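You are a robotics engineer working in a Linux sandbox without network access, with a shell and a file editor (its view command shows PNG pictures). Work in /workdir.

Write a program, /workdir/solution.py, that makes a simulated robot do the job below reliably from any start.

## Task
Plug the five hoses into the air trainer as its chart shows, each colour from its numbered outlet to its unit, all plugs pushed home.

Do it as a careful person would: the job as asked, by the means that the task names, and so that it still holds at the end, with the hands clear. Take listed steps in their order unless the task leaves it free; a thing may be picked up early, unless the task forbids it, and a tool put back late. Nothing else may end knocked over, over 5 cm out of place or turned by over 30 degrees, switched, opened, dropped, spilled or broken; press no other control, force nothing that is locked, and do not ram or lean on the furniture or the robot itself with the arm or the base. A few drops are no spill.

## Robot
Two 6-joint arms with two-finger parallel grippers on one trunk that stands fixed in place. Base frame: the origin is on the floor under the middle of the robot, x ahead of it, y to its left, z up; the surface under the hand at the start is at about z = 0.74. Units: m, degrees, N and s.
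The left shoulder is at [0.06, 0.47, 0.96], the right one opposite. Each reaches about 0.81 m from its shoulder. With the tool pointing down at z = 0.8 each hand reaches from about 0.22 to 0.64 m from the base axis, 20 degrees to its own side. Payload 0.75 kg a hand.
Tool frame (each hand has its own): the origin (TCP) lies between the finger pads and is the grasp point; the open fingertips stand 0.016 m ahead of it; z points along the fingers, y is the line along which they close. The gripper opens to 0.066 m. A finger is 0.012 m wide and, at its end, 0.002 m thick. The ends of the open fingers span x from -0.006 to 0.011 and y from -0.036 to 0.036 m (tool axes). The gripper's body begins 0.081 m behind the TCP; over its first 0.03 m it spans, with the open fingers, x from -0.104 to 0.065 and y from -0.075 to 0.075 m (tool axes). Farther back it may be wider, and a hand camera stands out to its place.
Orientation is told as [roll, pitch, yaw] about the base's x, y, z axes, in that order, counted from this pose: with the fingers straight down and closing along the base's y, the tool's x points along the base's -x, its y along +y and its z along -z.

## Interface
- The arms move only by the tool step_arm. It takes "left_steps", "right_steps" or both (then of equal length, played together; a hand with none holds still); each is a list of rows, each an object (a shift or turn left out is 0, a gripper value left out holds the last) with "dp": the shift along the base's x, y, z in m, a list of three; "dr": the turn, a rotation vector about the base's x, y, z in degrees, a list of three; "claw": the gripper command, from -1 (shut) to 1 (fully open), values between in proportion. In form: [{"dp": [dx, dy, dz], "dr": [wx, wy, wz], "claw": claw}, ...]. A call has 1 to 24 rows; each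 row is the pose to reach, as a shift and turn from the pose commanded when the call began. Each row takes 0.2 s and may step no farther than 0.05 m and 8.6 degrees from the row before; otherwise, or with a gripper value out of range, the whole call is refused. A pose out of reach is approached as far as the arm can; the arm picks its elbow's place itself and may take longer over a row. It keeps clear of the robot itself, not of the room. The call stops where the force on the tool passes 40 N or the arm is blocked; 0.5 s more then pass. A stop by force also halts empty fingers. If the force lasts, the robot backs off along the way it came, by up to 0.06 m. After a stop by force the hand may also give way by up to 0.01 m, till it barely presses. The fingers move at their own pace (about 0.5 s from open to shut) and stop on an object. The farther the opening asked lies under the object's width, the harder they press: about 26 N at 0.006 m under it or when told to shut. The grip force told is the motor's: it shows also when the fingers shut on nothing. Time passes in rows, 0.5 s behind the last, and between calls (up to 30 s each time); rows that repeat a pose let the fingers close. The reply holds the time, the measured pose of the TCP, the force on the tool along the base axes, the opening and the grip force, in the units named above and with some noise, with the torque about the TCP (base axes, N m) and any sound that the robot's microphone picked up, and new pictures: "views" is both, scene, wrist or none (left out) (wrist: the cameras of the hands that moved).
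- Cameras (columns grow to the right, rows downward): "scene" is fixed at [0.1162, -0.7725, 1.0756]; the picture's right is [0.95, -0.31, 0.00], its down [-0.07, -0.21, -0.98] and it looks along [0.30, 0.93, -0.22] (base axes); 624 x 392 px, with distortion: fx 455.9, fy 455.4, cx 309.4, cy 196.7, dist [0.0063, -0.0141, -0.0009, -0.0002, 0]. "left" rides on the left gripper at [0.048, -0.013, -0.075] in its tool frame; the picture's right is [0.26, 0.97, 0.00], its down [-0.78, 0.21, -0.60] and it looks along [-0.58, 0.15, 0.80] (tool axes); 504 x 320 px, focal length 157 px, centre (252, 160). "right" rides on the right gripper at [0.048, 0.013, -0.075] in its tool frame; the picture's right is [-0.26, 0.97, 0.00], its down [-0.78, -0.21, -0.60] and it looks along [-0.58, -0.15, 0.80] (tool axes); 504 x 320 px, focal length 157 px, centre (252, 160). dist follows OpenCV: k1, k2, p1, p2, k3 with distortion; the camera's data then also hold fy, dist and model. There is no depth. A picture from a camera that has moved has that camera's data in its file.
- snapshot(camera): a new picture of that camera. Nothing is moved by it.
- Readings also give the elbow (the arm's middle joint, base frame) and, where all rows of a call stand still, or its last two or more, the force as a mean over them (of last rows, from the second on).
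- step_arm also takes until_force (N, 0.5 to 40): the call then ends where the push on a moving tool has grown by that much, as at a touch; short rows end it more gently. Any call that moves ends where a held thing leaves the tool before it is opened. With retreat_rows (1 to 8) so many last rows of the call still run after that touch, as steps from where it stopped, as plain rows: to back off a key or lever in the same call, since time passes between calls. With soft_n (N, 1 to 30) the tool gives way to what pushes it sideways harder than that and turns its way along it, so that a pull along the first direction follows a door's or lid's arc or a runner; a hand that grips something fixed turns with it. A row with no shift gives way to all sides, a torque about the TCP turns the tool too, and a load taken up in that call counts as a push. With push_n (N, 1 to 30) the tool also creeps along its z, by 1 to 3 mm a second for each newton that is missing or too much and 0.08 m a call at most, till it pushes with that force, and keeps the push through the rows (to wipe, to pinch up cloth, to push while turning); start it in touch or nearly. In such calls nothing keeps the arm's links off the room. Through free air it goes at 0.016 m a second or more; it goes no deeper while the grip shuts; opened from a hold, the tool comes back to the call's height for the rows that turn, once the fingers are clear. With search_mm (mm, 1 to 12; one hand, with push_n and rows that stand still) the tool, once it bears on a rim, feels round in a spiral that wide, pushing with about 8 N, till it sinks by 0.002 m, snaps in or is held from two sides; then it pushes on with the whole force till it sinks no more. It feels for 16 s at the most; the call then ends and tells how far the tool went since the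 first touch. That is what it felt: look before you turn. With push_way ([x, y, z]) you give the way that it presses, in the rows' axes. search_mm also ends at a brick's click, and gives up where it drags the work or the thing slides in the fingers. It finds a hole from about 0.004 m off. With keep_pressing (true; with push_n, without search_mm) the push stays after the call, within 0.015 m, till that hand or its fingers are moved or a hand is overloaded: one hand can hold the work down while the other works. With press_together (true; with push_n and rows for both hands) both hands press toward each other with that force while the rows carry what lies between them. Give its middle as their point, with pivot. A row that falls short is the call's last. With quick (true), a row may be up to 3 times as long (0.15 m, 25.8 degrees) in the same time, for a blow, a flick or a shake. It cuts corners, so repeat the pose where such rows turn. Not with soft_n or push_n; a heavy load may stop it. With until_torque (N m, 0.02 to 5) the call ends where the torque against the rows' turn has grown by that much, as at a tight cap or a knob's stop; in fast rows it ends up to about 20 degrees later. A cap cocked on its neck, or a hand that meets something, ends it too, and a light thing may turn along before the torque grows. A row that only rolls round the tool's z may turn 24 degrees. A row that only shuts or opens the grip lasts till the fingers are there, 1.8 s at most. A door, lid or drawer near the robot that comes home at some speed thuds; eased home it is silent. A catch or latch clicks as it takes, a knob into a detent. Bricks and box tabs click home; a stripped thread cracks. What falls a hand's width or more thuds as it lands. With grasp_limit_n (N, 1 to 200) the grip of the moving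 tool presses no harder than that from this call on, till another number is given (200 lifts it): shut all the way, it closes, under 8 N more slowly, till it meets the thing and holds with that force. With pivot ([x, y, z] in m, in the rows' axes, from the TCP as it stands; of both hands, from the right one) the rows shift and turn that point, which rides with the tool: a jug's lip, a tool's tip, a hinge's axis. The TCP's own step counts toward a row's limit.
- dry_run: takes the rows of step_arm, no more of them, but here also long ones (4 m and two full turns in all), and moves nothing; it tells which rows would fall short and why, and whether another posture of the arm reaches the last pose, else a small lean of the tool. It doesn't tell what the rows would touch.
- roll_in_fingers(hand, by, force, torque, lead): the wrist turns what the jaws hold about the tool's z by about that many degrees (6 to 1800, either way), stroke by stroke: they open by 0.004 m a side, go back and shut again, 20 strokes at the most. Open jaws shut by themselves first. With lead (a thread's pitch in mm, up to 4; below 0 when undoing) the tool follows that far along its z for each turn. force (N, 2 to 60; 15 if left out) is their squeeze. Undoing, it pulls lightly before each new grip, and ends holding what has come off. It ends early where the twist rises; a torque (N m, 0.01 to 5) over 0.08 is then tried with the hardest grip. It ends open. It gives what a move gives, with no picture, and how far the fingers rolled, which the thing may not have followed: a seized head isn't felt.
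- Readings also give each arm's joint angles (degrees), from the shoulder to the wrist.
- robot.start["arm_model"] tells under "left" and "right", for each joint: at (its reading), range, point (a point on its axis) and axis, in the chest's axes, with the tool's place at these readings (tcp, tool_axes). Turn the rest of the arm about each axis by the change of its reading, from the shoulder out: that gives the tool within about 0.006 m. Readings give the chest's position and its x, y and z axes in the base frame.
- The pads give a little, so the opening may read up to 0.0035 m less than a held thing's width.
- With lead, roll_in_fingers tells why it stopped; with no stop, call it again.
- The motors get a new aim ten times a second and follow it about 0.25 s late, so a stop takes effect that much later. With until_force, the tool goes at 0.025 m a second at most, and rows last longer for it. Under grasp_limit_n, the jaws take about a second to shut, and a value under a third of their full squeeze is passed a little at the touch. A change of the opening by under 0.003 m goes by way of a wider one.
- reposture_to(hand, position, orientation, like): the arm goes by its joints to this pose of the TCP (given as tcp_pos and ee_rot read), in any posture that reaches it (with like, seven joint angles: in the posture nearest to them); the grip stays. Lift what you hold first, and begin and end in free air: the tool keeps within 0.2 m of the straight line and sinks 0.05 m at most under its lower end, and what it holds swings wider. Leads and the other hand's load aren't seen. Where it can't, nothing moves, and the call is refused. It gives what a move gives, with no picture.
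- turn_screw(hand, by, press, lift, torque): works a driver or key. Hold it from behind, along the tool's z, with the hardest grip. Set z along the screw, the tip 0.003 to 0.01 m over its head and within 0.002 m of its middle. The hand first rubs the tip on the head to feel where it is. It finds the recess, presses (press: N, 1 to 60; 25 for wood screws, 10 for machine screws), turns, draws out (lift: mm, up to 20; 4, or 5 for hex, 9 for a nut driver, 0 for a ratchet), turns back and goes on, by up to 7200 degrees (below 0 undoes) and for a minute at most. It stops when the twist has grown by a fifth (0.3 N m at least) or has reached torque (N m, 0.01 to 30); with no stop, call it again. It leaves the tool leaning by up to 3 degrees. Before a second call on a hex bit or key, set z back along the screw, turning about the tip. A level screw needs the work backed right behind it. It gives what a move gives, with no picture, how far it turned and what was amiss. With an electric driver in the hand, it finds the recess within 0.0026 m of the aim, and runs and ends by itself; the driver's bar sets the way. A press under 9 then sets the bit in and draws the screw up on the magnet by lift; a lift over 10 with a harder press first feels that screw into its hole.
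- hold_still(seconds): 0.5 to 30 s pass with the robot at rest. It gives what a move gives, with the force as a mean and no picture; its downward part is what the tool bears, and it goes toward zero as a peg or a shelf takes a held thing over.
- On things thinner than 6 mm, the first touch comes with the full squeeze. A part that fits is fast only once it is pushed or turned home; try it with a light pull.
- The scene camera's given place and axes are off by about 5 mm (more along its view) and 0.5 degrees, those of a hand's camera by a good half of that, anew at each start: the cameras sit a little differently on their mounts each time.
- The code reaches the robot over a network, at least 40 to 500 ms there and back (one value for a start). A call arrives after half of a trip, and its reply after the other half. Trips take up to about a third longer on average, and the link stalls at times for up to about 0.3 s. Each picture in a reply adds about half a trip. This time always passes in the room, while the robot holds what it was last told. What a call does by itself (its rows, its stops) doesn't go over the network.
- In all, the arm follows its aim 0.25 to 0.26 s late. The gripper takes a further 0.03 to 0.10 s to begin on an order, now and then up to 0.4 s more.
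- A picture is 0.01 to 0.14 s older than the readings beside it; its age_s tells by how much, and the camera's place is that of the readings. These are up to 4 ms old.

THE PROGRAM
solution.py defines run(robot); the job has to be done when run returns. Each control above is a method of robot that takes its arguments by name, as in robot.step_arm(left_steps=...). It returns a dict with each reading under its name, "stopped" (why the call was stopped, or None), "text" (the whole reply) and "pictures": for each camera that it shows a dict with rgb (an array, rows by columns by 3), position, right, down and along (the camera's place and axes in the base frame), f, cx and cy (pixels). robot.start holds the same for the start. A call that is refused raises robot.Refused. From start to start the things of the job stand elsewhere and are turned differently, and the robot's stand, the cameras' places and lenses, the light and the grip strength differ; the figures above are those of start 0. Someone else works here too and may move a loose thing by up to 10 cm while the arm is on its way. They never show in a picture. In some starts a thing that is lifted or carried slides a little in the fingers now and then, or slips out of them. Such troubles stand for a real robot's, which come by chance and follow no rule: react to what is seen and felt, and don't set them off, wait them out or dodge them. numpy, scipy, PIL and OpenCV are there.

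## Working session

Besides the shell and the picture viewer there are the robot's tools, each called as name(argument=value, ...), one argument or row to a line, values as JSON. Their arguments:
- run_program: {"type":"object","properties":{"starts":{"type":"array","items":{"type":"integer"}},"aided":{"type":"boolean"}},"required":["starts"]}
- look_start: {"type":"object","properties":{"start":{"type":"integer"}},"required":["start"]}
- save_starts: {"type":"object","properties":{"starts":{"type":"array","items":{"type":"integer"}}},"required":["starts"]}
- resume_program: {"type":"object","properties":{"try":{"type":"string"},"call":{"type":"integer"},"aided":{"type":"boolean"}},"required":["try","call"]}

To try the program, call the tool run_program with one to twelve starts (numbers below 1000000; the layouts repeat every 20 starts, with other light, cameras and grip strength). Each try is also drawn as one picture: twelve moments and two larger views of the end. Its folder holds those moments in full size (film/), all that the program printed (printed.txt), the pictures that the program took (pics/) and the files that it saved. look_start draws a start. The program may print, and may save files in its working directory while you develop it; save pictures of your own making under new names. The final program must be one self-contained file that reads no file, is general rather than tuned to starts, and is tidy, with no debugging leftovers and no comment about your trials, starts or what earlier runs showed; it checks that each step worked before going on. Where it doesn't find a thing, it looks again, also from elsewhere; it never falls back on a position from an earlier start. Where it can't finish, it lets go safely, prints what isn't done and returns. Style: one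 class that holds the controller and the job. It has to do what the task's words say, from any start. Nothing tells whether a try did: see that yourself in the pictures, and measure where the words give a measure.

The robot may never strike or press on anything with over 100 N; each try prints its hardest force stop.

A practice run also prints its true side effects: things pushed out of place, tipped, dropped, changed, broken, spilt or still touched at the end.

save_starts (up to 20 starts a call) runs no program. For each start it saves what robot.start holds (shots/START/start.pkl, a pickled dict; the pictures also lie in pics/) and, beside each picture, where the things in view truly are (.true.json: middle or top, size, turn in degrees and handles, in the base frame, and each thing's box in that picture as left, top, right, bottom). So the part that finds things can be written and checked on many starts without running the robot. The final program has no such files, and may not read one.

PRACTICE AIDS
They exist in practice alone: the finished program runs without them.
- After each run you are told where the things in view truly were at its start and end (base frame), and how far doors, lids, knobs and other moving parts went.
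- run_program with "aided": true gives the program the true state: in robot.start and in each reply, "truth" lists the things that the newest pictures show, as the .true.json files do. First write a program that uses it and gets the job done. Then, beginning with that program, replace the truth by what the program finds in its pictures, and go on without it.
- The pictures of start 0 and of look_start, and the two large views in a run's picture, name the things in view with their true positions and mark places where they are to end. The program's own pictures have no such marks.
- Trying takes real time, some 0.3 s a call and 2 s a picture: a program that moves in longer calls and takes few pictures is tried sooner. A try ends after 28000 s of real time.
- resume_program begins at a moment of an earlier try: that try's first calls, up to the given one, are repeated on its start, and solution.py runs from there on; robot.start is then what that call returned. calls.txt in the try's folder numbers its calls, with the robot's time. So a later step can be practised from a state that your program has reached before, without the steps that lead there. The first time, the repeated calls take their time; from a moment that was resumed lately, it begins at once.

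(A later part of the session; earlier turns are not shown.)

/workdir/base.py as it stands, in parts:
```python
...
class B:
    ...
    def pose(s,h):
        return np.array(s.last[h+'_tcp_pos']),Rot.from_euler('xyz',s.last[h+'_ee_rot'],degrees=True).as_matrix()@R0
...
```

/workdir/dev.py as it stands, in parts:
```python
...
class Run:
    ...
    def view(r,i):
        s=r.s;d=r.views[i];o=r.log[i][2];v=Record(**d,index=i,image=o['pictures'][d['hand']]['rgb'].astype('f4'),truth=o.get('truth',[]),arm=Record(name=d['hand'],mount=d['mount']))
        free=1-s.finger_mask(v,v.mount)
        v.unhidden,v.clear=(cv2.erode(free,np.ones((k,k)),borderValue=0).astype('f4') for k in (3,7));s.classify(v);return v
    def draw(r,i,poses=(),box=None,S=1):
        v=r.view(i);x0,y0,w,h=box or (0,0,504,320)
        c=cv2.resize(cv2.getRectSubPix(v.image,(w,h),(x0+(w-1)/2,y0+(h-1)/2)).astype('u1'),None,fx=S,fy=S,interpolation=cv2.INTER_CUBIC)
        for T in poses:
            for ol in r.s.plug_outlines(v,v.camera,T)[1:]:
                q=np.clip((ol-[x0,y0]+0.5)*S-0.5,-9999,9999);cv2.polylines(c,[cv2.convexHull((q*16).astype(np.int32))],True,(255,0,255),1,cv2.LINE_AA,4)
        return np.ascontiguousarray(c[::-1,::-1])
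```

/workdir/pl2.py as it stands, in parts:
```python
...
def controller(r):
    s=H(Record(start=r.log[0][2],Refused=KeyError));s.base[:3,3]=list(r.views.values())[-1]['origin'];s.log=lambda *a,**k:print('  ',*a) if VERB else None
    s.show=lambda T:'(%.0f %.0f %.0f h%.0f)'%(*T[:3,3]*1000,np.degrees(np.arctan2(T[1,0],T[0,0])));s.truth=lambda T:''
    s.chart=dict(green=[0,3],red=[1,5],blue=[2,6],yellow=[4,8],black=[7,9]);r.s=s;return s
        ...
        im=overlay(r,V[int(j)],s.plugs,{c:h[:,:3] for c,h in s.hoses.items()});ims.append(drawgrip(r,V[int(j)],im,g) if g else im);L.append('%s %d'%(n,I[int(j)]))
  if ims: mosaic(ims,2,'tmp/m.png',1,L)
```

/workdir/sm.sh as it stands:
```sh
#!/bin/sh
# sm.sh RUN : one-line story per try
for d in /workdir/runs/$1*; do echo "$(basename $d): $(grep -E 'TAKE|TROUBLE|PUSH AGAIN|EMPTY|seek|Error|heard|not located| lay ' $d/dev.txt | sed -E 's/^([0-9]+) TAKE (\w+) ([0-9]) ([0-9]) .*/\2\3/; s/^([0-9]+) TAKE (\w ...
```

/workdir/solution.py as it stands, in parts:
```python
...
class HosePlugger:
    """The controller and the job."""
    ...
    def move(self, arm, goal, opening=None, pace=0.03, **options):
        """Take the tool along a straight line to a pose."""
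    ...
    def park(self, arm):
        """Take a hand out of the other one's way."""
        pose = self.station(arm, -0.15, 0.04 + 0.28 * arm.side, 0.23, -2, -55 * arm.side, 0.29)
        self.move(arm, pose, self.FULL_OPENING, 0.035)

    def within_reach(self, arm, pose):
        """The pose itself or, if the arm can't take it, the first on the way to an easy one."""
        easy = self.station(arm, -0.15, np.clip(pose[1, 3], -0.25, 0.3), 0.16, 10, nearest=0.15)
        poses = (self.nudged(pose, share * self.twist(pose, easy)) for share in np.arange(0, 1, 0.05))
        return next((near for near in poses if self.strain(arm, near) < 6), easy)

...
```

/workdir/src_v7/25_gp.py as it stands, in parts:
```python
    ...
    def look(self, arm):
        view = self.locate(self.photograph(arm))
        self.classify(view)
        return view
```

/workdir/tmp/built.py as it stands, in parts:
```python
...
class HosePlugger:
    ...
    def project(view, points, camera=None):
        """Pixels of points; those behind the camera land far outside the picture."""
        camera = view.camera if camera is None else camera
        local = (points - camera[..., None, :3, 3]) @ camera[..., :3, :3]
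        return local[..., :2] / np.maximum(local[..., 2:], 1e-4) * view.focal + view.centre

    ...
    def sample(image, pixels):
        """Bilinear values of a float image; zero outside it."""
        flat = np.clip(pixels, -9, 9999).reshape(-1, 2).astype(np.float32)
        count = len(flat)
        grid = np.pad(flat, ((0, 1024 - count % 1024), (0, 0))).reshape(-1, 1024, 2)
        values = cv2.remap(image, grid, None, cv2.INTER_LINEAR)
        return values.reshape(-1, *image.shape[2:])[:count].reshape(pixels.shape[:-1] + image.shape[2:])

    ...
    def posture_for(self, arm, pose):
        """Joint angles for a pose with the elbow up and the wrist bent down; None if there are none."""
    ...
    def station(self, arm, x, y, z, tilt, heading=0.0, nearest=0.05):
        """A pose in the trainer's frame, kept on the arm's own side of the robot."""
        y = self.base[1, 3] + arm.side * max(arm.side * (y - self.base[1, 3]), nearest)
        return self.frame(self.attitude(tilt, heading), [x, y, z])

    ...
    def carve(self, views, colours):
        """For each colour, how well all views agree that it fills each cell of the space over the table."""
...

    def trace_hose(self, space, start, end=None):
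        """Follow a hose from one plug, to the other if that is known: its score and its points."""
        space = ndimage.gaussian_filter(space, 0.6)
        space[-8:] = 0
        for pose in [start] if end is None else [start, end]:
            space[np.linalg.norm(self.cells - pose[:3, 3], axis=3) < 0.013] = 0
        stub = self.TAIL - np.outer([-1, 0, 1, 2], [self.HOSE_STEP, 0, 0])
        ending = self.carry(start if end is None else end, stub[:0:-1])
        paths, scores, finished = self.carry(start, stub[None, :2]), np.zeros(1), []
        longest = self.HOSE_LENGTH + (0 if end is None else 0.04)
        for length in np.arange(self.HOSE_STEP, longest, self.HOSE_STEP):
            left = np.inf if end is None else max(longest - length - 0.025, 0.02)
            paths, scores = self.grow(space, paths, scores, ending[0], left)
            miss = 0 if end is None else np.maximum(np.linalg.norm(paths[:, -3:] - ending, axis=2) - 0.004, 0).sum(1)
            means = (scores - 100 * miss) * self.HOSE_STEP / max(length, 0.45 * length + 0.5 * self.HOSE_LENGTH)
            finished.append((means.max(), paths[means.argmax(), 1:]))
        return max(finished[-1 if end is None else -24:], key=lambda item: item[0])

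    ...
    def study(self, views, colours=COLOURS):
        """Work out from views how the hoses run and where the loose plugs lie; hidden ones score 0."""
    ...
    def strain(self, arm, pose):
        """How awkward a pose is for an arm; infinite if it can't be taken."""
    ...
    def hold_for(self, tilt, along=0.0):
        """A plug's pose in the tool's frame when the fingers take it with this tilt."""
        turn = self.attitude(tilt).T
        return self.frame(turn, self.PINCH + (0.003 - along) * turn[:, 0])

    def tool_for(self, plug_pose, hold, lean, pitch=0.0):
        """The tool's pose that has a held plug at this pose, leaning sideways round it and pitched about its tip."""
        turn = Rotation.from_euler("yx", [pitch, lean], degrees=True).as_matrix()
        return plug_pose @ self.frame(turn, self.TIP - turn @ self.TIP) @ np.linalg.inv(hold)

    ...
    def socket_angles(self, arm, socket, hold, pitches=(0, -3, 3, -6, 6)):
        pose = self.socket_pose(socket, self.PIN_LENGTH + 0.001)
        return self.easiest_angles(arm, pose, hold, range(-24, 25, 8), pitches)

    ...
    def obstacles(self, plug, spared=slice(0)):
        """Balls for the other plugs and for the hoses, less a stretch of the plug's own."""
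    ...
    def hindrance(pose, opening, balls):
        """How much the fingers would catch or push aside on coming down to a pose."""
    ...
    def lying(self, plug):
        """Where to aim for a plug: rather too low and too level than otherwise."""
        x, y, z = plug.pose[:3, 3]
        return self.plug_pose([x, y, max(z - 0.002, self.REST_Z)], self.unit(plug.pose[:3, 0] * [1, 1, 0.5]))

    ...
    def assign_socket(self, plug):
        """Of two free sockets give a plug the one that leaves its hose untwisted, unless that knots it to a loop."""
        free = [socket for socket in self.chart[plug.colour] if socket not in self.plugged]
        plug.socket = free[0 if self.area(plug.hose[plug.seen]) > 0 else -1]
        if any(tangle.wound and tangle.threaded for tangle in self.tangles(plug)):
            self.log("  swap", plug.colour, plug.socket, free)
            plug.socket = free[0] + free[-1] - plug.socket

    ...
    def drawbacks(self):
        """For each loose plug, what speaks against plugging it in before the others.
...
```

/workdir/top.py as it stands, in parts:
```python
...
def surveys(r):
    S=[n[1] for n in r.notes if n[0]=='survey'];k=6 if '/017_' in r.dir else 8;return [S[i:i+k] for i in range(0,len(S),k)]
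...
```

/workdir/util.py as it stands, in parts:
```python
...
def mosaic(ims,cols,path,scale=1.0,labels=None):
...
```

```bash
cd /workdir && ls runs | tr '\n' ' '; cat > pp.py <<'E'
import glob,re,numpy as np
rows=[]
for f in sorted(glob.glob('runs/02[0-9]_*/dev.txt')):
    cur=None
    for l in open(f):
        if ' aimed ' in l: cur=dict(f=f.split('/')[1],call=l.split()[0],d={},snap=False,res=None);rows.append(cur)
        m=re.match(r'\d+     push (\d+) \[ *(\S+)',l)
        if m: cur['d'][int(m[1])]=float(m[2]);cur['snap']|='True' in l
        if cur and cur['res'] is None and (' seat ' in l or ' face ' in l): cur['res']='face' if ' face ' in l else 'EMPTY' if 'EMPTY' in l else 'in'
print(len(rows),sum(r['snap'] for r in rows))
for r in rows:
    d=r['d']
    if not r['snap'] or (15 in d and d[15]-d[5]<4 and max(d)>15): print(r['f'],r['call'],r['snap'],r['res'],' '.join('%.1f'%v for v in d.values()))
import collections
print(collections.Counter(max(r['d']) for r in rows if r['snap']))
for F in (1,3,5,7,9,11,13): print(F,np.percentile([r['d'][F] for r in rows if r['snap'] and F in r['d']],[0,5,50,95,100]).round(1))
E
python pp.py
```

```text
002_start1 003_start0 004_start0 005_start1 005_start10 005_start11 005_start13 005_start16 005_start19 005_start3 005_start4 005_start7 005_start8 006_start0 007_start0 008_start0 009_start0 010_start0 011_start0 012_start0 013_start16 013_start3 013_start4 014_start0 015_start0 016_start0 016_start3 017_start0 017_start1 017_start10 017_start11 017_start19 017_start3 017_start4 017_start8 018_start2 018_start5 019_start12 019_start13 019_start14 019_start2 019_start5 019_start6 019_start7 019_start9 020_start0 020_start1 020_start10 020_start11 020_start15 020_start16 020_start17 020_start18 020_start19 020_start3 020_start4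 020_start8 021_start20 021_start21 021_start22 021_start23 021_start24 021_start27 021_start31 021_start33 021_start37 021_start38 022_start40 022_start42 022_start43 022_start44 022_start50 022_start51 022_start53 022_start54 022_start57 022_start58 023_start62 023_start63 023_start64 023_start66 023_start67 023_start69 023_start71 023_start74 023_start78 023_start79 417 390
020_start0 424 False None 1.4 3.3 5.4 7.6 9.0 10.0
020_start1 226 False face -0.9 -1.1 -1.1 -1.0 -1.0 -1.0
020_start1 453 False EMPTY 2.2 5.8 6.6 7.4 8.1 12.5 17.1 20.1
020_start16 321 False face 0.9 0.8 0.8 0.8 1.4 1.4
020_start17 430 False face 0.7 0.6 0.6 0.6 0.8 0.8
020_start17 503 False face -1.4 -1.5 -1.3 -1.2 -1.0 -1.1
020_start18 331 False in -1.6 -1.0 -0.8 -0.5 1.0 2.2 2.8 5.3 5.8 6.0
021_start20 271 False face -1.2 -1.1 -0.7 0.3 1.4 2.6 3.1 3.4
021_start20 293 False face -1.6 -0.7 -0.2 -0.2 -0.1 0.1
021_start20 307 False face -2.0 -1.9 -1.8 -0.6 0.1 0.6 0.5 0.9
021_start21 195 False EMPTY -0.9 -0.2 0.1 3.0 20.6
021_start27 483 False in 0.2 1.9 3.3 4.9 6.4 7.1 7.7 8.3 9.0 8.8
021_start38 411 False face -0.3 -0.3 -0.3 -0.2 -0.1 -0.1
021_start38 482 True in -0.4 -0.0 1.1 2.8 3.7 4.1 4.4 4.9 5.5 6.0 10.1
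021_start38 728 False face -1.6 -1.4 -1.3 -1.4 -1.2 -1.2
021_start38 947 False EMPTY -2.7 -2.5 -2.2 -1.8 0.5 2.2 4.1 4.4 4.6 4.5
022_start43 783 False face 1.6 1.7 1.8 1.8 1.9 1.9
022_start43 800 False face 1.0 1.1 1.0 1.0 1.4 1.2
022_start43 817 False face 0.9 1.0 1.1 1.1 1.2 1.2
022_start44 439 False face -1.5 -1.4 -1.7 -1.6 -1.5 -1.5
022_start50 329 False in 0.7 2.4 4.2 5.2 7.5 8.0 8.9 9.7 10.2 10.1
022_start51 275 False face 0.2 0.1 0.1 0.2 0.3 0.5
022_start54 506 False face 1.4 1.6 1.7 1.7 1.7 1.7
023_start62 569 False in 0.3 1.1 4.3 7.1 9.2 9.6 9.8 10.1 10.1 10.2 10.3 10.3
023_start74 122 False face 0.8 0.9 1.0 1.1 1.2 1.3
023_start74 301 False face 0.3 0.5 0.4 0.5 0.7 0.4
023_start74 318 False face 0.2 0.3 0.3 0.6 0.5 0.6
023_start74 522 False EMPTY 1.0 4.9 5.8 6.2 6.4 6.6 6.7 7.2 7.4 7.9 8.8 12.4
Counter({15: 147, 13: 135, 17: 48, 11: 37, 19: 17, 21: 4, 9: 1, 23: 1})
1 [-1.7 -0.3  1.2  2.2  3.5]
3 [-1.8  0.2  2.7  4.4  5.8]
5 [-1.5  1.2  4.6  7.5  8.6]
7 [-1.3  2.7  7.1  9.3 10.6]
9 [ 0.2  4.9  8.8 10.6 13.6]
11 [ 3.7  7.4 10.  13.5 16.1]
13 [ 4.4  8.9 11.9 14.8 15.4]
```

```bash
cd /workdir && for r in 020_start2 020_start4 020_start14 019_start4 021_start22 021_start24 022_start42 022_start44 022_start54; do [ -d runs/$r ] && sh sm.sh $r | head -1 | cut -c1-420; done; df -h /workdir | tail -1
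```

```text
020_start4: black7;black9;lay;black9;yellow8;yellow4;blue6;286 not located;316 PUSH AGAIN 6 0.0130;359 seek blue [-0.06 -0.02  0.  ];359:blue2-tug;371 TROUBLE the right hand was stopped: stopped in row 8 (right hand): the force on the tool changed by as much as was asked; the commanded pose now lies on the row's line, as far along as the tool got;399 seek blue [-0.07 -0.03  0.  ];399:blue2-tug;409 ['heard: pop'];blue
021_start22: black9;black7;142 PUSH AGAIN 7 0.0128;blue6;blue2;283 seek yellow [-0.12 -0.02  0.  ];yellow8;348 seek yellow [-0.11 -0.04  0.  ];yellow4;401:green3-tug;435:green0-tug;467:green3-tug;505:green0-None;508 TROUBLE the green plug isn't where it was seen;red5;red1;641 seek green [-0.2   0.11  0.  ];641:green0-tug;green0;677 not located;687 TROUBLE the fingers stand 0.0118 m apart and have no proper hold;707:g
021_start24: black9;black7;137 PUSH AGAIN 7 0.0128;yellow8;yellow4;green3;green0;red5;red1;484:blue2-tug;518:blue2-tug;558 seek blue [-0.07  0.    0.  ];blue2;lay;604 seek blue [-0.07 -0.02  0.  ];blue2;blue6;
022_start42: black9;black7;132 PUSH AGAIN 7 0.0130;yellow8;yellow4;blue6;blue2;green3;378 not located;432:green0-tug;green0;466 not located;red5;red1;603 PUSH AGAIN 0 0.0124;627 PUSH AGAIN 2 0.0127;
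022_start44: black9;black7;yellow8;yellow4;green3;green0;blue6;blue2;red5;red1;
022_start54: black9;black7;yellow8;yellow4;blue6;blue2;red5;396 PUSH AGAIN 5 0.0130;red1;438 not located;green3;488 not located;553:green0-tug;566 TROUBLE the fingers stand 0.0000 m apart and have no proper hold;585:green0-tug;595 TROUBLE the fingers stand 0.0000 m apart and have no proper hold;614:green0-tug;623 TROUBLE the fingers stand 0.0000 m apart and have no proper hold;642:green0-tug;652 TROUBLE the fingers s
/dev/vda        252G  9.6G   72G  12% /
```

```bash
cd /workdir && cat > th.py <<'E'
"threaded-hairpin decision benchmark"
from pl2 import *
C=[('023_start62',357,'green'),('023_start74',419,'green'),('023_start74',449,'green'),('023_start74',558,'green'),('023_start64',249,'blue'),('023_start64',300,'blue'),('023_start64',352,'blue'),('023_start64',455,'blue'),
('022_start42',375,'green'),('022_start54',345,'green'),('022_start44',250,'blue'),('021_start24',270,'blue'),('021_start22',401,'green')]
C=C[int(sys.argv[1])::2];R={};ims=[];L=[]
for n,k,c in C:
    if n not in R: R={n:Run(n)};controller(R[n])
    r=R[n];s=r.s;I=[x for x in surveys(r) if x[0]<=k][-1];V=[r.view(i) for i in I];s.plugged=V[0].plugged;s.study(V)
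    sp=s.carve(V,[c]);carve=s.carve;s.carve=lambda *a:sp;out=[]
    for t in range(4):
        s.study(V,[c])
        for p in s.plugs: s.assign_socket(p)
        D=dict(zip(map(id,s.plugs),s.drawbacks()));P=sorted([p for p in s.plugs if p.colour==c],key=lambda p:-p.pose[0,3])
        out.append('%d/%.0f n%d'%(P[0].socket,D[id(P[0])],len(P[0].hose)))
    del s.carve
    print(n,I[0],len(s.plugged),[s.show(p.pose) for p in P],' | '.join(out),flush=True)
E
(python th.py 0 > tmp/a.txt 2>&1 & python th.py 1 > tmp/b.txt 2>&1; wait); cat tmp/a.txt tmp/b.txt | sort
```

```text
021_start22 387 6 ['(-175 138 9 h112)', '(-217 147 9 h150)'] 3/-8 n47 | 3/-8 n46 | 3/-8 n48 | 3/-8 n47
021_start24 259 4 ['(-192 17 8 h127)', '(-234 17 9 h159)'] 6/-8 n44 | 6/-8 n47 | 6/-8 n46 | 6/-8 n47
022_start42 360 6 ['(-173 134 9 h116)', '(-214 146 9 h142)'] 3/-8 n48 | 3/-8 n47 | 3/-8 n48 | 3/-8 n45
022_start44 245 4 ['(-101 87 10 h59)', '(-165 114 9 h65)'] 6/-8 n46 | 6/-8 n46 | 6/-8 n47 | 6/-8 n47
022_start54 297 5 ['(-91 137 8 h41)', '(-118 176 8 h40)'] 3/21 n46 | 3/21 n47 | 3/21 n46 | 3/21 n46
023_start62 343 6 ['(-175 132 8 h118)', '(-218 140 9 h149)'] 3/-8 n48 | 3/-8 n48 | 3/-8 n47 | 3/-8 n48
023_start64 235 4 ['(-188 15 8 h122)', '(-231 17 9 h157)'] 2/8 n43 | 2/8 n44 | 6/-8 n47 | 6/-8 n47
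023_start64 286 5 ['(-189 14 8 h118)', '(-231 16 10 h159)'] 2/0 n42 | 6/-8 n46 | 6/-8 n46 | 6/-8 n47
023_start64 338 6 ['(-189 14 8 h123)', '(-230 16 10 h156)'] 2/0 n41 | 2/0 n42 | 2/0 n42 | 2/0 n41
023_start64 441 8 ['(-187 13 8 h123)', '(-231 16 9 h156)'] 2/0 n43 | 2/0 n43 | 2/0 n42 | 2/0 n41
023_start74 405 6 ['(-160 150 9 h114)', '(-201 158 9 h150)'] 3/-8 n46 | 3/-8 n46 | 3/-8 n46 | 3/-8 n47
023_start74 435 6 ['(-161 150 9 h113)', '(-202 157 9 h150)'] 3/-8 n46 | 3/-8 n47 | 3/-8 n47 | 3/-8 n47
023_start74 544 7 ['(-161 148 9 h113)', '(-204 155 9 h152)'] 3/-8 n47 | 3/-8 n47 | 0/18 n36 | 3/-8 n47
```

```bash
cd /workdir && cat > th2.py <<'E'
from pl2 import *
import inspect,textwrap
src=textwrap.dedent(inspect.getsource(H.trace_hose)).replace("    return max(finished","    self.profile=finished\n    return max(finished");ns=dict(vars(sys.modules[H.__module__]));exec(src,ns);H.trace_hose=ns['trace_hose']
R={}
for n,k,c in [('023_start64',249,'blue'),('023_start64',352,'blue'),('023_start64',455,'blue'),('023_start74',558,'green'),('023_start62',357,'green'),('023_start63',520,'red')]:
    if n not in R: R={n:Run(n)};controller(R[n])
    r=R[n];s=r.s;I=[x for x in surveys(r) if x[0]<=k][-1];V=[r.view(i) for i in I];s.plugged=V[0].plugged;s.study(V)
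    print(n,k,{c:len(h) for c,h in s.hoses.items()})
    s.study(V,[c]);print('  ',' '.join('%d:%.2f'%(len(p),m) for m,p in s.profile[-18:]))
E
python th2.py; cat dev.py | head -30
```

```text
023_start64 249 {'red': 47, 'green': 47, 'blue': 44, 'yellow': 48, 'black': 46}
   35:0.35 36:0.41 37:0.47 38:0.50 39:0.52 40:0.53 41:0.51 42:0.55 43:0.56 44:0.54 45:0.55 46:0.53 47:0.49 48:0.47 49:0.49 50:0.48 51:0.48 52:0.44
023_start64 352 {'red': 47, 'green': 47, 'blue': 40, 'yellow': 48, 'black': 47}
   35:0.48 36:0.49 37:0.53 38:0.53 39:0.51 40:0.54 41:0.55 42:0.54 43:0.56 44:0.56 45:0.55 46:0.53 47:0.54 48:0.54 49:0.51 50:0.47 51:0.45 52:0.42
023_start64 455 {'red': 47, 'green': 47, 'blue': 45, 'yellow': 48, 'black': 47}
   35:0.44 36:0.49 37:0.47 38:0.51 39:0.53 40:0.54 41:0.51 42:0.54 43:0.58 44:0.55 45:0.56 46:0.56 47:0.55 48:0.54 49:0.53 50:0.51 51:0.49 52:0.48
023_start74 558 {'red': 48, 'green': 48, 'blue': 46, 'yellow': 48, 'black': 46}
   35:0.46 36:0.47 37:0.48 38:0.47 39:0.45 40:0.43 41:0.39 42:0.36 43:0.38 44:0.42 45:0.47 46:0.50 47:0.51 48:0.49 49:0.46 50:0.44 51:0.40 52:0.40
023_start62 357 {'red': 47, 'green': 47, 'blue': 47, 'yellow': 48, 'black': 47}
   35:0.56 36:0.57 37:0.57 38:0.57 39:0.57 40:0.56 41:0.57 42:0.50 43:0.56 44:0.61 45:0.65 46:0.65 47:0.66 48:0.66 49:0.63 50:0.58 51:0.54 52:0.49
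023_start63 520 {'red': 51, 'green': 47, 'blue': 46, 'yellow': 48, 'black': 47}
   35:-0.27 36:-0.24 37:-0.20 38:-0.15 39:-0.10 40:-0.05 41:0.00 42:0.05 43:0.10 44:0.16 45:0.21 46:0.26 47:0.31 48:0.36 49:0.38 50:0.39 51:0.38 52:0.37
import os
os.environ.setdefault('OMP_NUM_THREADS','1');os.environ.setdefault('OPENBLAS_NUM_THREADS','1')
from util import *
from types import SimpleNamespace as Record
from scipy.spatial.transform import Rotation as Rot
def source(): return ''.join(open(f).read() for f in sorted(glob.glob('/workdir/src/*.py')))
open('/workdir/tmp/built.py','w').write(source())
import sys;sys.path.insert(0,'/workdir/tmp')
from built import HosePlugger as H

class Run:
    def __init__(r,name):
        r.dir=glob.glob('/workdir/runs/'+name)[0];r.log,r.notes,r.views=pickle.load(open(r.dir+'/log.pkl','rb'))
        if r.log is None:
            r.log=[];f=open(r.dir+'/calls.pkl','rb')
            while f.peek(1): r.log.append(pickle.load(f))
        r.s=H.__new__(H);r.s.random=np.random.default_rng(0);r.s.plugged={};r.s.log=lambda *a,**k:None
    def view(r,i):
        s=r.s;d=r.views[i];o=r.log[i][2];v=Record(**d,index=i,image=o['pictures'][d['hand']]['rgb'].astype('f4'),truth=o.get('truth',[]),arm=Record(name=d['hand'],mount=d['mount']))
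        free=1-s.finger_mask(v,v.mount)
        v.unhidden,v.clear=(cv2.erode(free,np.ones((k,k)),borderValue=0).astype('f4') for k in (3,7));s.classify(v);return v
    def draw(r,i,poses=(),box=None,S=1):
        v=r.view(i);x0,y0,w,h=box or (0,0,504,320)
        c=cv2.resize(cv2.getRectSubPix(v.image,(w,h),(x0+(w-1)/2,y0+(h-1)/2)).astype('u1'),None,fx=S,fy=S,interpolation=cv2.INTER_CUBIC)
        for T in poses:
            for ol in r.s.plug_outlines(v,v.camera,T)[1:]:
                q=np.clip((ol-[x0,y0]+0.5)*S-0.5,-9999,9999);cv2.polylines(c,[cv2.convexHull((q*16).astype(np.int32))],True,(255,0,255),1,cv2.LINE_AA,4)
        return np.ascontiguousarray(c[::-1,::-1])
```

```bash
cd /workdir && cat > sp.py <<'E'
"sp.py RUN_startN:call:colour ... -> top projection of the carved space with traces of several lengths"
from pl2 import *
import inspect,textwrap
src=textwrap.dedent(inspect.getsource(H.trace_hose)).replace("    return max(finished","    self.profile=finished if end is not None else self.profile\n    return max(finished");ns=dict(vars(sys.modules[H.__module__]));exec(src,ns);H.trace_hose=ns['trace_hose']
R={};ims=[];L=[]
for a in sys.argv[1:]:
    n,k,c=a.split(':')
    if n not in R: R={n:Run(n)};controller(R[n])
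    r=R[n];s=r.s;I=[x for x in surveys(r) if x[0]<=int(k)][-1];V=[r.view(i) for i in I];s.plugged=V[0].plugged;s.study(V,[c]);sp=s.carve(V,[c])[c]
    S=5;im=cv2.cvtColor(cv2.resize((sp.max(2)*255).clip(0,255).astype('u1'),None,fx=S,fy=S,interpolation=cv2.INTER_LINEAR),cv2.COLOR_GRAY2RGB)
    for h,col in((s.hoses[c],(255,0,0)),([p for m,p in s.profile if len(p)==47][0],(0,160,255))):
        for p in (h-s.CORNER)/s.CELL: cv2.circle(im,(int((p[1]+.5)*S),int((p[0]+.5)*S)),2,col,-1)
    y=int(((s.hoses[c][:,1].mean()-s.CORNER[1])/s.CELL)*S);y=np.clip(y,300,im.shape[1]-300)
    ims.append(np.ascontiguousarray(im[::-1,y+299:y-301 if y>300 else None:-1]));L.append(a+' n%d'%len(s.hoses[c]))
mosaic(ims,2,'tmp/m.png',1,L)
E
python sp.py 023_start64:249:blue 023_start64:352:blue 023_start62:357:green 023_start63:500:red; grep survey runs/023_start63/dev.txt | cut -c1-10 | tr '\n' ' '
```

```text
50 survey  100 survey 153 survey 207 survey 260 survey 309 survey 366 survey 420 survey 470 survey 504 survey 553 survey 591 survey 634 survey 669 survey 
```

View /workdir/tmp/m.png

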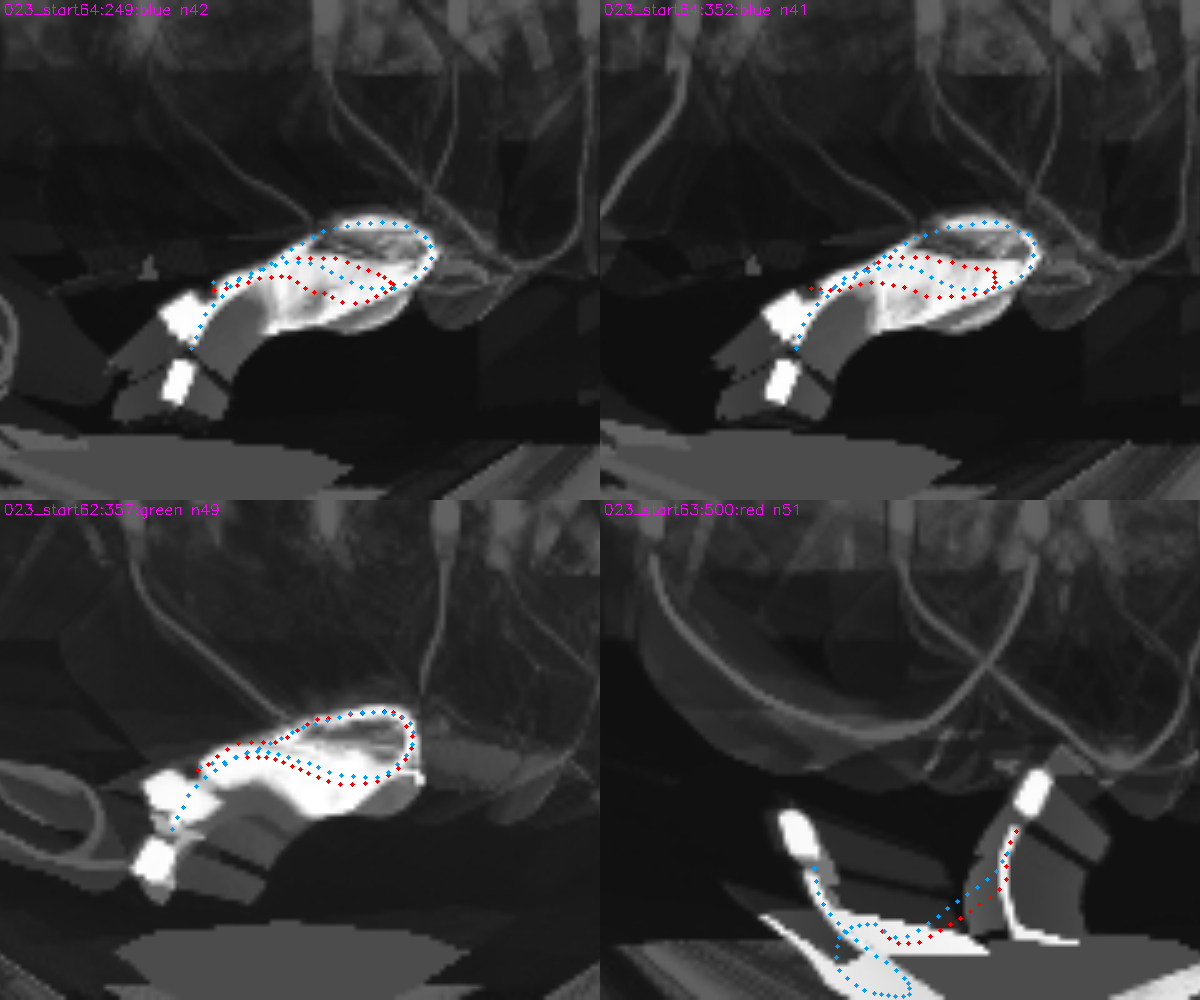

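```bash
cd /workdir && grep -n -A14 'def station\|def park\|def look_at\|def within_reach\|def look(' src/*.py | cut -d- -f3- | cut -c1-130 | head -90
```

```text
src/25_gp.py:93:    def look(self, arm):
        view = self.locate(self.photograph(arm))
        self.classify(view)
        return view

src/35_start.py:4:    def station(self, arm, x, y, z, tilt, heading=0.0, nearest=0.05):
        """A pose in the trainer's frame, kept on the arm's own side of the robot."""
        y = self.base[1, 3] + arm.side * max(arm.side * (y - self.base[1, 3]), nearest)
        return self.frame(self.attitude(tilt, heading), [x, y, z])

src/35_start.py:9:    def park(self, arm):
        """Take a hand out of the other one's way."""
        pose = self.station(arm, -0.15, 0.04 + 0.28 * arm.side, 0.23, -2, -55 * arm.side, 0.29)
        self.move(arm, pose, self.FULL_OPENING, 0.035)

src/35_start.py:14:    def within_reach(self, arm, pose):
        """The pose itself or, if the arm can't take it, the first on the way to an easy one."""
        easy = self.station(arm, -0.15, np.clip(pose[1, 3], -0.25, 0.3), 0.16, 10, nearest=0.15)
        poses = (self.nudged(pose, share * self.twist(pose, easy)) for share in np.arange(0, 1, 0.05))
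        return next((near for near in poses if self.strain(arm, near) < 6), easy)

src/35_start.py:20:    def look_at(self, arm, target, offset, tilt):
        """A view from about this offset, turned so that the target shows between the open fingers."""
        target = np.add(target, [0, -0.18 * arm.side * np.linalg.norm(offset), 0])
        place = self.station(arm, *(target + offset), tilt, nearest=0.02)[:3, 3]
        heading = np.degrees(np.arctan2(target[1] - place[1], max(target[0] - place[0], 0.05)))
        pose = self.frame(self.attitude(tilt, np.clip(heading, -40, 40)), place)
        self.move(arm, self.within_reach(arm, pose), self.FULL_OPENING)
        return self.look(arm)

    def check_camera(self, arm):
        """Hold the fingers up against the room and calibrate the hand's camera on them."""
        for heading, height in ((15, 1.15), (30, 1.2), (0, 1.22)):
            place = self.carry(self.base, [0.4, 0.4 * arm.side, height])
            self.move(arm, self.frame(self.attitude(55, heading * arm.side), place), 0.02, pace=0.035)
            views = [self.photograph(arm)]
```

```bash
cd /workdir && cat > t65.py <<'E'
from pl2 import *
np.set_printoptions(precision=1,linewidth=200,suppress=True)
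for n,k,c in [('023_start64',249,'blue'),('023_start74',419,'green'),('023_start62',357,'green')]:
    r=Run(n);s=controller(r);I=[x for x in surveys(r) if x[0]<=k][-1];V=[r.view(i) for i in I];s.plugged=V[0].plugged;s.study(V)
    p=max([p for p in s.plugs if p.colour==c],key=lambda p:p.pose[0,3]);B=s.obstacles(p);L=s.lying(p)
    loc=(B[:,:3]-L[:3,3])@L[:3,:3];print(n,s.show(p.pose));print((loc[np.linalg.norm(loc[:,:2],axis=1)<.032]*1000).round().T)
    for along in (0,.003,.006,.009):
        print(along,[np.array([s.hindrance(s.tool_for(L,s.hold_for(t,along),0),o,B) for o in (.03,.025,.021)]) for t in (10,20,33)],[round(float(s.socket_angles(s.arms[0],3,s.hold_for(t,along),[0])[0]),1) for t in (10,20,33)])
    for x,y,z,t in ((-.15,.1,.2,-15),(-.17,.15,.2,-20),(-.15,.17,.18,-20),(-.13,.05,.2,-20)):
        print((x,y,z,t),[(round(float(s.strain(a,q)),1),np.degrees(s.posture_for(a,q)).round()) for a in s.arms for q in [s.station(a,x,.04+y*a.side,z,t,-20*a.side)] if s.posture_for(a,q) is not None])
E
python t65.py
```

```text
023_start64 (-188 15 8 h123)
[[ 10. -27. -31. -26. -19. -12.  -5.   1.]
 [ 25.   2.   5.   6.   8.  10.  13.  18.]
 [ -2.   2.   8.  -4.  -4.  -4.  -5.  -5.]]
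0 [array([11.5, 11.4,  9.5]), array([11.5, 11.4,  9.5]), array([11.5, 11.4,  9.5])] [0.5, 0.0, 0.1]
0.003 [array([11.3, 11.3,  9.5]), array([11.3, 11.3,  9.5]), array([10.1, 10.1,  9.5])] [inf, 0.3, 0.4]
0.006 [array([10.1,  4.3,  4.3]), array([10.2,  3.4,  3.4]), array([10.2,  3.3,  3.2])] [inf, 0.9, 1.0]
0.009 [array([10.2,  3.2,  0.4]), array([10.2,  3.3,  0.4]), array([10.1,  3.3,  0.5])] [inf, inf, inf]
(-0.15, 0.1, 0.2, -15) [(0.0, array([46., 28., 74.,  7., 91., 25.])), (0.3, array([ 51.,  42.,  51.,   8., 100.,  32.]))]
(-0.17, 0.15, 0.2, -20) [(0.0, array([43., 22., 85.,  8., 91., 21.])), (0.0, array([49., 32., 68., 10., 97., 28.]))]
(-0.15, 0.17, 0.18, -20) [(0.0, array([39., 23., 87.,  6., 89., 18.])), (0.0, array([46., 33., 71.,  9., 94., 25.]))]
(-0.13, 0.05, 0.2, -20) [(0.5, array([ 47.,  44.,  47.,   9., 107.,  29.])), (4.8, array([ 50.,  58.,  20.,  11., 119.,  34.]))]
023_start74 (-160 150 8 h116)
[[ 10. -25. -18. -12.  -6.   1.]
 [ 24.   4.   6.  10.  14.  17.]
 [ -1.  -6.  -7.  -5.  -4.  -3.]]
0 [array([11.5, 11.3,  6.3]), array([11.5, 11.4,  6.3]), array([11.5, 11.4,  6.4])] [0.5, 0.0, 0.1]
0.003 [array([11.3, 11.2,  6.3]), array([10.7,  9.8,  6.4]), array([10.7,  9. ,  6.4])] [inf, 0.3, 0.4]
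0.006 [array([10.7,  3.6,  2.9]), array([10.7,  3.6,  2.4]), array([10.8,  3.6,  2.6])] [inf, 0.9, 1.0]
0.009 [array([10.7,  3.6,  0.6]), array([10.8,  3.6,  0.6]), array([10.8,  3.6,  0.7])] [inf, inf, inf]
(-0.15, 0.1, 0.2, -15) [(0.0, array([46., 28., 74.,  7., 91., 25.])), (0.3, array([ 51.,  42.,  51.,   8., 101.,  32.]))]
(-0.17, 0.15, 0.2, -20) [(0.0, array([42., 22., 85.,  8., 91., 21.])), (0.0, array([49., 32., 68., 10., 97., 28.]))]
(-0.15, 0.17, 0.18, -20) [(0.0, array([39., 24., 87.,  6., 89., 18.])), (0.0, array([45., 33., 71.,  9., 95., 25.]))]
(-0.13, 0.05, 0.2, -20) [(0.6, array([ 47.,  44.,  46.,   9., 107.,  29.]))]
023_start62 (-175 132 8 h119)
[[ 12. -24. -32. -32. -25. -18. -11.  -4.   3.]
 [ 24.  -2.  -3.   5.   8.  10.  12.  14.  18.]
 [ -1.  -5.  -6.   0.  -2.  -3.  -3.  -4.  -3.]]
0 [array([11.5, 11.4,  7.1]), array([11.5, 11.4,  7.1]), array([11.5, 11.4,  7.1])] [1.1, 0.1, 0.1]
0.003 [array([11.4, 11.4,  7.1]), array([11.4, 11.4,  7.1]), array([11.4, 11.4,  7.2])] [inf, 0.4, 0.4]
0.006 [array([9.6, 8.1, 7.1]), array([9.6, 7. , 7. ]), array([9.6, 6.7, 6.7])] [inf, 0.9, 1.0]
0.009 [array([9.7, 3. , 1.4]), array([9.7, 3. , 1.2]), array([9.7, 3. , 1.4])] [inf, inf, inf]
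(-0.15, 0.1, 0.2, -15) [(0.0, array([50., 37., 60.,  7., 97., 30.])), (0.0, array([48., 32., 68.,  7., 94., 27.]))]
(-0.17, 0.15, 0.2, -20) [(0.0, array([47., 29., 74.,  9., 95., 26.])), (0.0, array([45., 25., 80.,  8., 93., 24.]))]
(-0.15, 0.17, 0.18, -20) [(0.0, array([43., 30., 76.,  8., 92., 22.])), (0.0, array([41., 26., 82.,  7., 90., 20.]))]
(-0.13, 0.05, 0.2, -20) [(4.9, array([ 50.,  58.,  20.,  11., 119.,  34.])), (2.2, array([ 49.,  52.,  33.,  10., 113.,  31.]))]
```

```bash
cd /workdir && cp -r src src_tmp_keep 2>/dev/null; rm -rf src_tmp_keep; cat build.sh; sed -n 1,96p src/25_gp.py | grep -n -A45 'def locate' | cut -d- -f2- | cut -c1-130; cat > exp_view.py <<'E'


def _work(self):
    for arm in self.arms:
        views = []
        for x, y, z, tilt, head in ((-0.085, 0.06, 0.22, 12, 20), (-0.21, 0.07, 0.2, 14, 20), (-0.16, 0.16, 0.2, -18, 20), (-0.19, 0.14, 0.18, -10, 20), (-0.17, 0.15, 0.15, -20, 20), (-0.17, 0.17, 0.2, -8, 50), (-0.135, 0.27, 0.17, 30, 20)):
            pose = self.station(arm, x, 0.04 + y * arm.side, z, tilt, -head * arm.side)
            self.move(arm, self.within_reach(arm, pose), self.FULL_OPENING, 0.035)
            views.append(self.look(arm))
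        self.park(arm)
        views.append(self.look(arm))
        self.log("survey", views=views, plugs=[])
HosePlugger.work = _work
E
cat src/*.py devwrap.py exp_view.py > solution.py
```

```text
#!/bin/sh
cd /workdir; cat src/*.py devwrap.py > solution.py; python -m py_compile solution.py
62:    def locate(self, view):
        """Give a view its true camera pose, and learn from it."""
        arm = view.arm
        posture = self.posture(arm, view.joints)
        covariance = self.error_covariance([posture], [posture])
        if arm.fixes:
            shared = self.error_covariance([posture], arm.fixes)
            covariance = covariance - shared @ np.linalg.solve(arm.gram, shared.T)
        covariance = covariance + covariance.T + np.diag([3e-4 ** 2] * 3 + [1.5e-3 ** 2] * 3)
        tool = self.tool(arm, view.joints)
        unsure = np.trace(covariance[:3, :3]) > 0.002 ** 2 or np.trace(covariance[3:, 3:]) > 0.012 ** 2
        fit = self.fit_trainer(view, tool, covariance,
                               self.search_trainer(view, tool, covariance) if unsure else np.zeros(6))
        view.located = fit is not None and fit.matched >= (100 if unsure else 30) and fit.share > 0.45
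        if view.located:
            change = np.linalg.solve(fit.information + 0.01 * np.linalg.inv(covariance), fit.pull)
            self.learn_error(arm, posture, self.twist(posture.pose, self.nudged(tool, change)), fit.information)
        view.tool = self.tool(arm, view.joints)
        view.camera = view.tool @ arm.mount
        return view

    def photograph(self, arm):
        picture = self.robot.snapshot(camera=arm.name)["pictures"][arm.name]
        view = Record(arm=arm, image=picture["rgb"].astype(np.float32), focal=picture["f"],
                      centre=np.array([picture["cx"], picture["cy"]]) - 0.5,
                      joints=arm.joints, opening=arm.opening)
        free = 1 - self.finger_mask(view, arm.mount)
        view.unhidden, view.clear = (
            cv2.erode(free, np.ones((size, size)), borderValue=0).astype(np.float32) for size in (3, 7))
        return view

    def look(self, arm):
        view = self.locate(self.photograph(arm))
        self.classify(view)
        return view
```

run_program(
  starts=[63,64,62],
  aided=true,
)

```text
start 63: the program ran to its end; ended at 139 s after 67 calls; force stops 0; side effects: none; picture: runs/024_start63/film.png
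truly, at the start (base frame, m): green trainer hose middle [0.361, 0.018, 0.749]; green hose plug middle [0.428, 0.105, 0.747], turned -59.0 degrees; green hose plug middle [0.456, 0.059, 0.747], turned -59.0 degrees; yellow trainer hose middle [0.342, -0.205, 0.744]; yellow hose plug middle [0.424, -0.126, 0.747], turned -81.0 degrees; yellow hose plug middle [0.432, -0.179, 0.747], turned -81.0 degrees; red trainer hose middle [0.311, 0.164, 0.744]; red hose plug middle [0.41, 0.219, 0.747], turned -96.0 degrees; red hose plug middle [0.404, 0.165, 0.747], turned -96.0 degrees; blue trainer hose middle [0.317, -0.03, 0.744]; blue hose plug middle [0.427, -0.008, 0.747], turned -114.0 degrees; blue hose plug middle [0.406, -0.057, 0.747], turned -114.0 degrees; black trainer hose middle [0.363, -0.362, 0.744]; black hose plug middle [0.432, -0.272, 0.747], turned -73.0 degrees; black hose plug middle [0.448, -0.324, 0.747], turned -73.0 degrees; caddy end piece middle [0.485, 0.363, 0.83], turned -90.0 degrees
truly, at the end (base frame, m): green trainer hose middle [0.361, 0.018, 0.749]; green hose plug middle [0.428, 0.105, 0.747], turned -59.0 degrees; green hose plug middle [0.456, 0.059, 0.747], turned -59.0 degrees; yellow trainer hose middle [0.342, -0.205, 0.744]; yellow hose plug middle [0.424, -0.126, 0.747], turned -81.0 degrees; yellow hose plug middle [0.432, -0.179, 0.747], turned -81.0 degrees; red trainer hose middle [0.311, 0.164, 0.744]; red hose plug middle [0.41, 0.219, 0.747], turned -96.0 degrees; red hose plug middle [0.404, 0.165, 0.747], turned -96.0 degrees; blue trainer hose middle [0.317, -0.03, 0.744]; blue hose plug middle [0.427, -0.008, 0.747], turned -114.0 degrees; blue hose plug middle [0.406, -0.057, 0.747], turned -114.0 degrees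; black trainer hose middle [0.363, -0.362, 0.744]; black hose plug middle [0.432, -0.272, 0.747], turned -73.0 degrees; black hose plug middle [0.448, -0.324, 0.747], turned -73.0 degrees; caddy end piece middle [0.485, 0.363, 0.83], turned -90.0 degrees
Not done: not home at both ends: green, yellow, red, blue, black.
plugged 0 troubles 0 real 127 cpu 13 mem 456

start 64: the program ran to its end; ended at 116 s after 67 calls; force stops 0; side effects: none; picture: runs/024_start64/film.png
truly, at the start (base frame, m): green trainer hose middle [0.338, 0.165, 0.744]; green hose plug middle [0.44, 0.211, 0.747], turned -102.0 degrees; green hose plug middle [0.43, 0.158, 0.747], turned -101.0 degrees; yellow trainer hose middle [0.307, -0.047, 0.747]; yellow hose plug middle [0.421, -0.034, 0.747], turned -118.0 degrees; yellow hose plug middle [0.393, -0.082, 0.747], turned -119.0 degrees; red trainer hose middle [0.253, 0.198, 0.744]; red hose plug middle [0.325, 0.289, 0.747], turned -72.0 degrees; red hose plug middle [0.342, 0.228, 0.747], turned -77.0 degrees; blue trainer hose middle [0.313, 0.006, 0.746]; blue hose plug middle [0.407, 0.068, 0.748], turned -91.0 degrees; blue hose plug middle [0.403, 0.024, 0.748], turned -87.0 degrees; black trainer hose middle [0.311, -0.202, 0.744]; black hose plug middle [0.421, -0.175, 0.747], turned -112.0 degrees; black hose plug middle [0.401, -0.225, 0.747], turned -112.0 degrees; caddy end piece middle [0.435, 0.463, 0.83], turned -90.0 degrees
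truly, at the end (base frame, m): green trainer hose middle [0.338, 0.165, 0.744]; green hose plug middle [0.44, 0.211, 0.747], turned -102.0 degrees; green hose plug middle [0.43, 0.158, 0.747], turned -101.0 degrees; yellow trainer hose middle [0.307, -0.047, 0.747]; yellow hose plug middle [0.421, -0.034, 0.747], turned -118.0 degrees; yellow hose plug middle [0.393, -0.082, 0.747], turned -119.0 degrees; red trainer hose middle [0.253, 0.198, 0.744]; red hose plug middle [0.325, 0.289, 0.747], turned -72.0 degrees; red hose plug middle [0.342, 0.228, 0.747], turned -77.0 degrees; blue trainer hose middle [0.313, 0.006, 0.746]; blue hose plug middle [0.407, 0.068, 0.748], turned -91.0 degrees; blue hose plug middle [0.403, 0.024, 0.748], turned -87.0 degrees; black trainer hose middle [0.311, -0.202, 0.744]; black hose plug middle [0.421, -0.175, 0.747], turned -112.0 degrees; black hose plug middle [0.401, -0.225, 0.747], turned -112.0 degrees; caddy end piece middle [0.435, 0.463, 0.83], turned -90.0 degrees
Not done: not home at both ends: green, yellow, red, blue, black.
plugged 0 troubles 0 real 114 cpu 14 mem 458

start 62: the program ran to its end; ended at 118 s after 67 calls; force stops 0; side effects: none; picture: runs/024_start62/film.png
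truly, at the start (base frame, m): green trainer hose middle [0.342, 0.085, 0.746]; green hose plug middle [0.403, 0.179, 0.748], turned -68.0 degrees; green hose plug middle [0.418, 0.136, 0.747], turned -65.0 degrees; yellow trainer hose middle [0.319, -0.156, 0.744]; yellow hose plug middle [0.399, -0.075, 0.747], turned -74.0 degrees; yellow hose plug middle [0.414, -0.127, 0.747], turned -74.0 degrees; red trainer hose middle [0.324, 0.194, 0.744]; red hose plug middle [0.374, 0.295, 0.747], turned -62.0 degrees; red hose plug middle [0.4, 0.248, 0.747], turned -62.0 degrees; blue trainer hose middle [0.341, 0.029, 0.746]; blue hose plug middle [0.454, 0.039, 0.747], turned -118.0 degrees; blue hose plug middle [0.426, -0.006, 0.747], turned -118.0 degrees; black trainer hose middle [0.294, -0.296, 0.744]; black hose plug middle [0.342, -0.194, 0.747], turned -61.0 degrees; black hose plug middle [0.369, -0.241, 0.747], turned -61.0 degrees; caddy end piece middle [0.435, 0.413, 0.83], turned -90.0 degrees
truly, at the end (base frame, m): green trainer hose middle [0.342, 0.085, 0.746]; green hose plug middle [0.403, 0.179, 0.748], turned -68.0 degrees; green hose plug middle [0.418, 0.136, 0.747], turned -65.0 degrees; yellow trainer hose middle [0.319, -0.156, 0.744]; yellow hose plug middle [0.399, -0.075, 0.747], turned -74.0 degrees; yellow hose plug middle [0.414, -0.127, 0.747], turned -74.0 degrees; red trainer hose middle [0.324, 0.194, 0.744]; red hose plug middle [0.374, 0.295, 0.747], turned -62.0 degrees; red hose plug middle [0.4, 0.248, 0.747], turned -62.0 degrees; blue trainer hose middle [0.341, 0.029, 0.746]; blue hose plug middle [0.454, 0.039, 0.747], turned -118.0 degrees; blue hose plug middle [0.426, -0.006, 0.747], turned -118.0 degrees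; black trainer hose middle [0.294, -0.296, 0.744]; black hose plug middle [0.342, -0.194, 0.747], turned -61.0 degrees; black hose plug middle [0.369, -0.241, 0.747], turned -61.0 degrees; caddy end piece middle [0.435, 0.413, 0.83], turned -90.0 degrees
Not done: not home at both ends: green, yellow, red, blue, black.
plugged 0 troubles 0 real 117 cpu 13 mem 457
```

```bash
cd /workdir && ./build.sh; cat runs/024_*/dev.txt | cut -c1-60; cat > t66.py <<'E'
from pl2 import *
np.set_printoptions(precision=1,linewidth=200,suppress=True)
for n in ('62','63','64'):
    r=Run('024_start'+n);s=controller(r);I=[x[1] for x in r.notes if x[0]=='survey'];V=[r.view(i) for i in I];s.plugged={}
    s.study([V[k] for k in (0,1,6,7,8,9,14,15)])
    P=np.vstack([h for h in s.hoses.values()]);cols=np.concatenate([[c]*len(h) for c,h in s.hoses.items()]);keep=(P[:,0]<-.13)&(P[:,0]>-.24)&(P[:,2]<.008)
    out=[]
    for v in V:
        best=(0,0,0,0)
        for dx in np.arange(-8,9):
            for dy in np.arange(-8,9):
                Q=P*[1,1,0]+[dx/1e3,dy/1e3,.0032];px=s.project(v,Q);sc=sum(s.sample(v.shows[c],px[keep&(cols==c)]).sum() for c in s.hoses)-.01*np.hypot(dx,dy)
                if sc>best[0]: best=(sc,dx,dy,(s.sample(v.clear,px[keep])>.5).sum())
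        out.append('%d/%d(%d,%d)'%(best[0],best[3],best[1],best[2]))
    print(n,' '.join(out[:8]),'\n  ',' '.join(out[8:]))
    if n=='63': mosaic([r.draw(i,[p.pose for p in s.plugs]) for i in I[1:7]],3,'tmp/m.png',1,I[1:7])
E
python t66.py
```

```text
34 chart [1 3 0 2 4] [-0.61 -0.44  0.28 -1.13  1.16 -0.01 -0
50 survey
66 survey
34 chart [1 3 0 2 4] [-0.63 -0.49  0.3  -1.26  1.17 -0.09 -0
50 survey
66 survey
34 chart [1 3 0 2 4] [-0.58 -0.44  0.29 -1.12  1.13 -0.03 -0
50 survey
66 survey
62 10/19(8,3) 140/188(0,0) 84/87(1,1) 74/77(1,0) 67/70(1,0) 72/77(1,0) 19/21(6,3) 39/39(2,3) 
   20/18(1,1) 137/175(1,1) 59/117(1,1) 60/111(0,1) 54/96(0,0) 36/76(1,1) 11/10(5,3) 36/68(0,0)
63 7/10(7,1) 94/128(-1,-1) 57/59(1,0) 54/63(-1,-1) 51/51(0,0) 40/42(1,0) 6/5(0,-3) 17/18(-2,-1) 
   6/8(2,4) 105/136(0,0) 67/97(0,-2) 70/101(-1,-2) 66/86(0,-1) 45/67(0,-2) 9/11(3,3) 38/58(0,0)
64 18/20(4,0) 116/153(1,0) 69/80(0,-1) 67/79(-1,-2) 62/64(0,-1) 49/52(0,-1) 19/25(7,2) 24/24(-1,-1) 
   17/18(7,2) 126/152(-1,-1) 59/90(0,0) 62/84(1,0) 50/67(1,0) 41/66(0,0) 15/17(4,2) 18/26(2,1)
```

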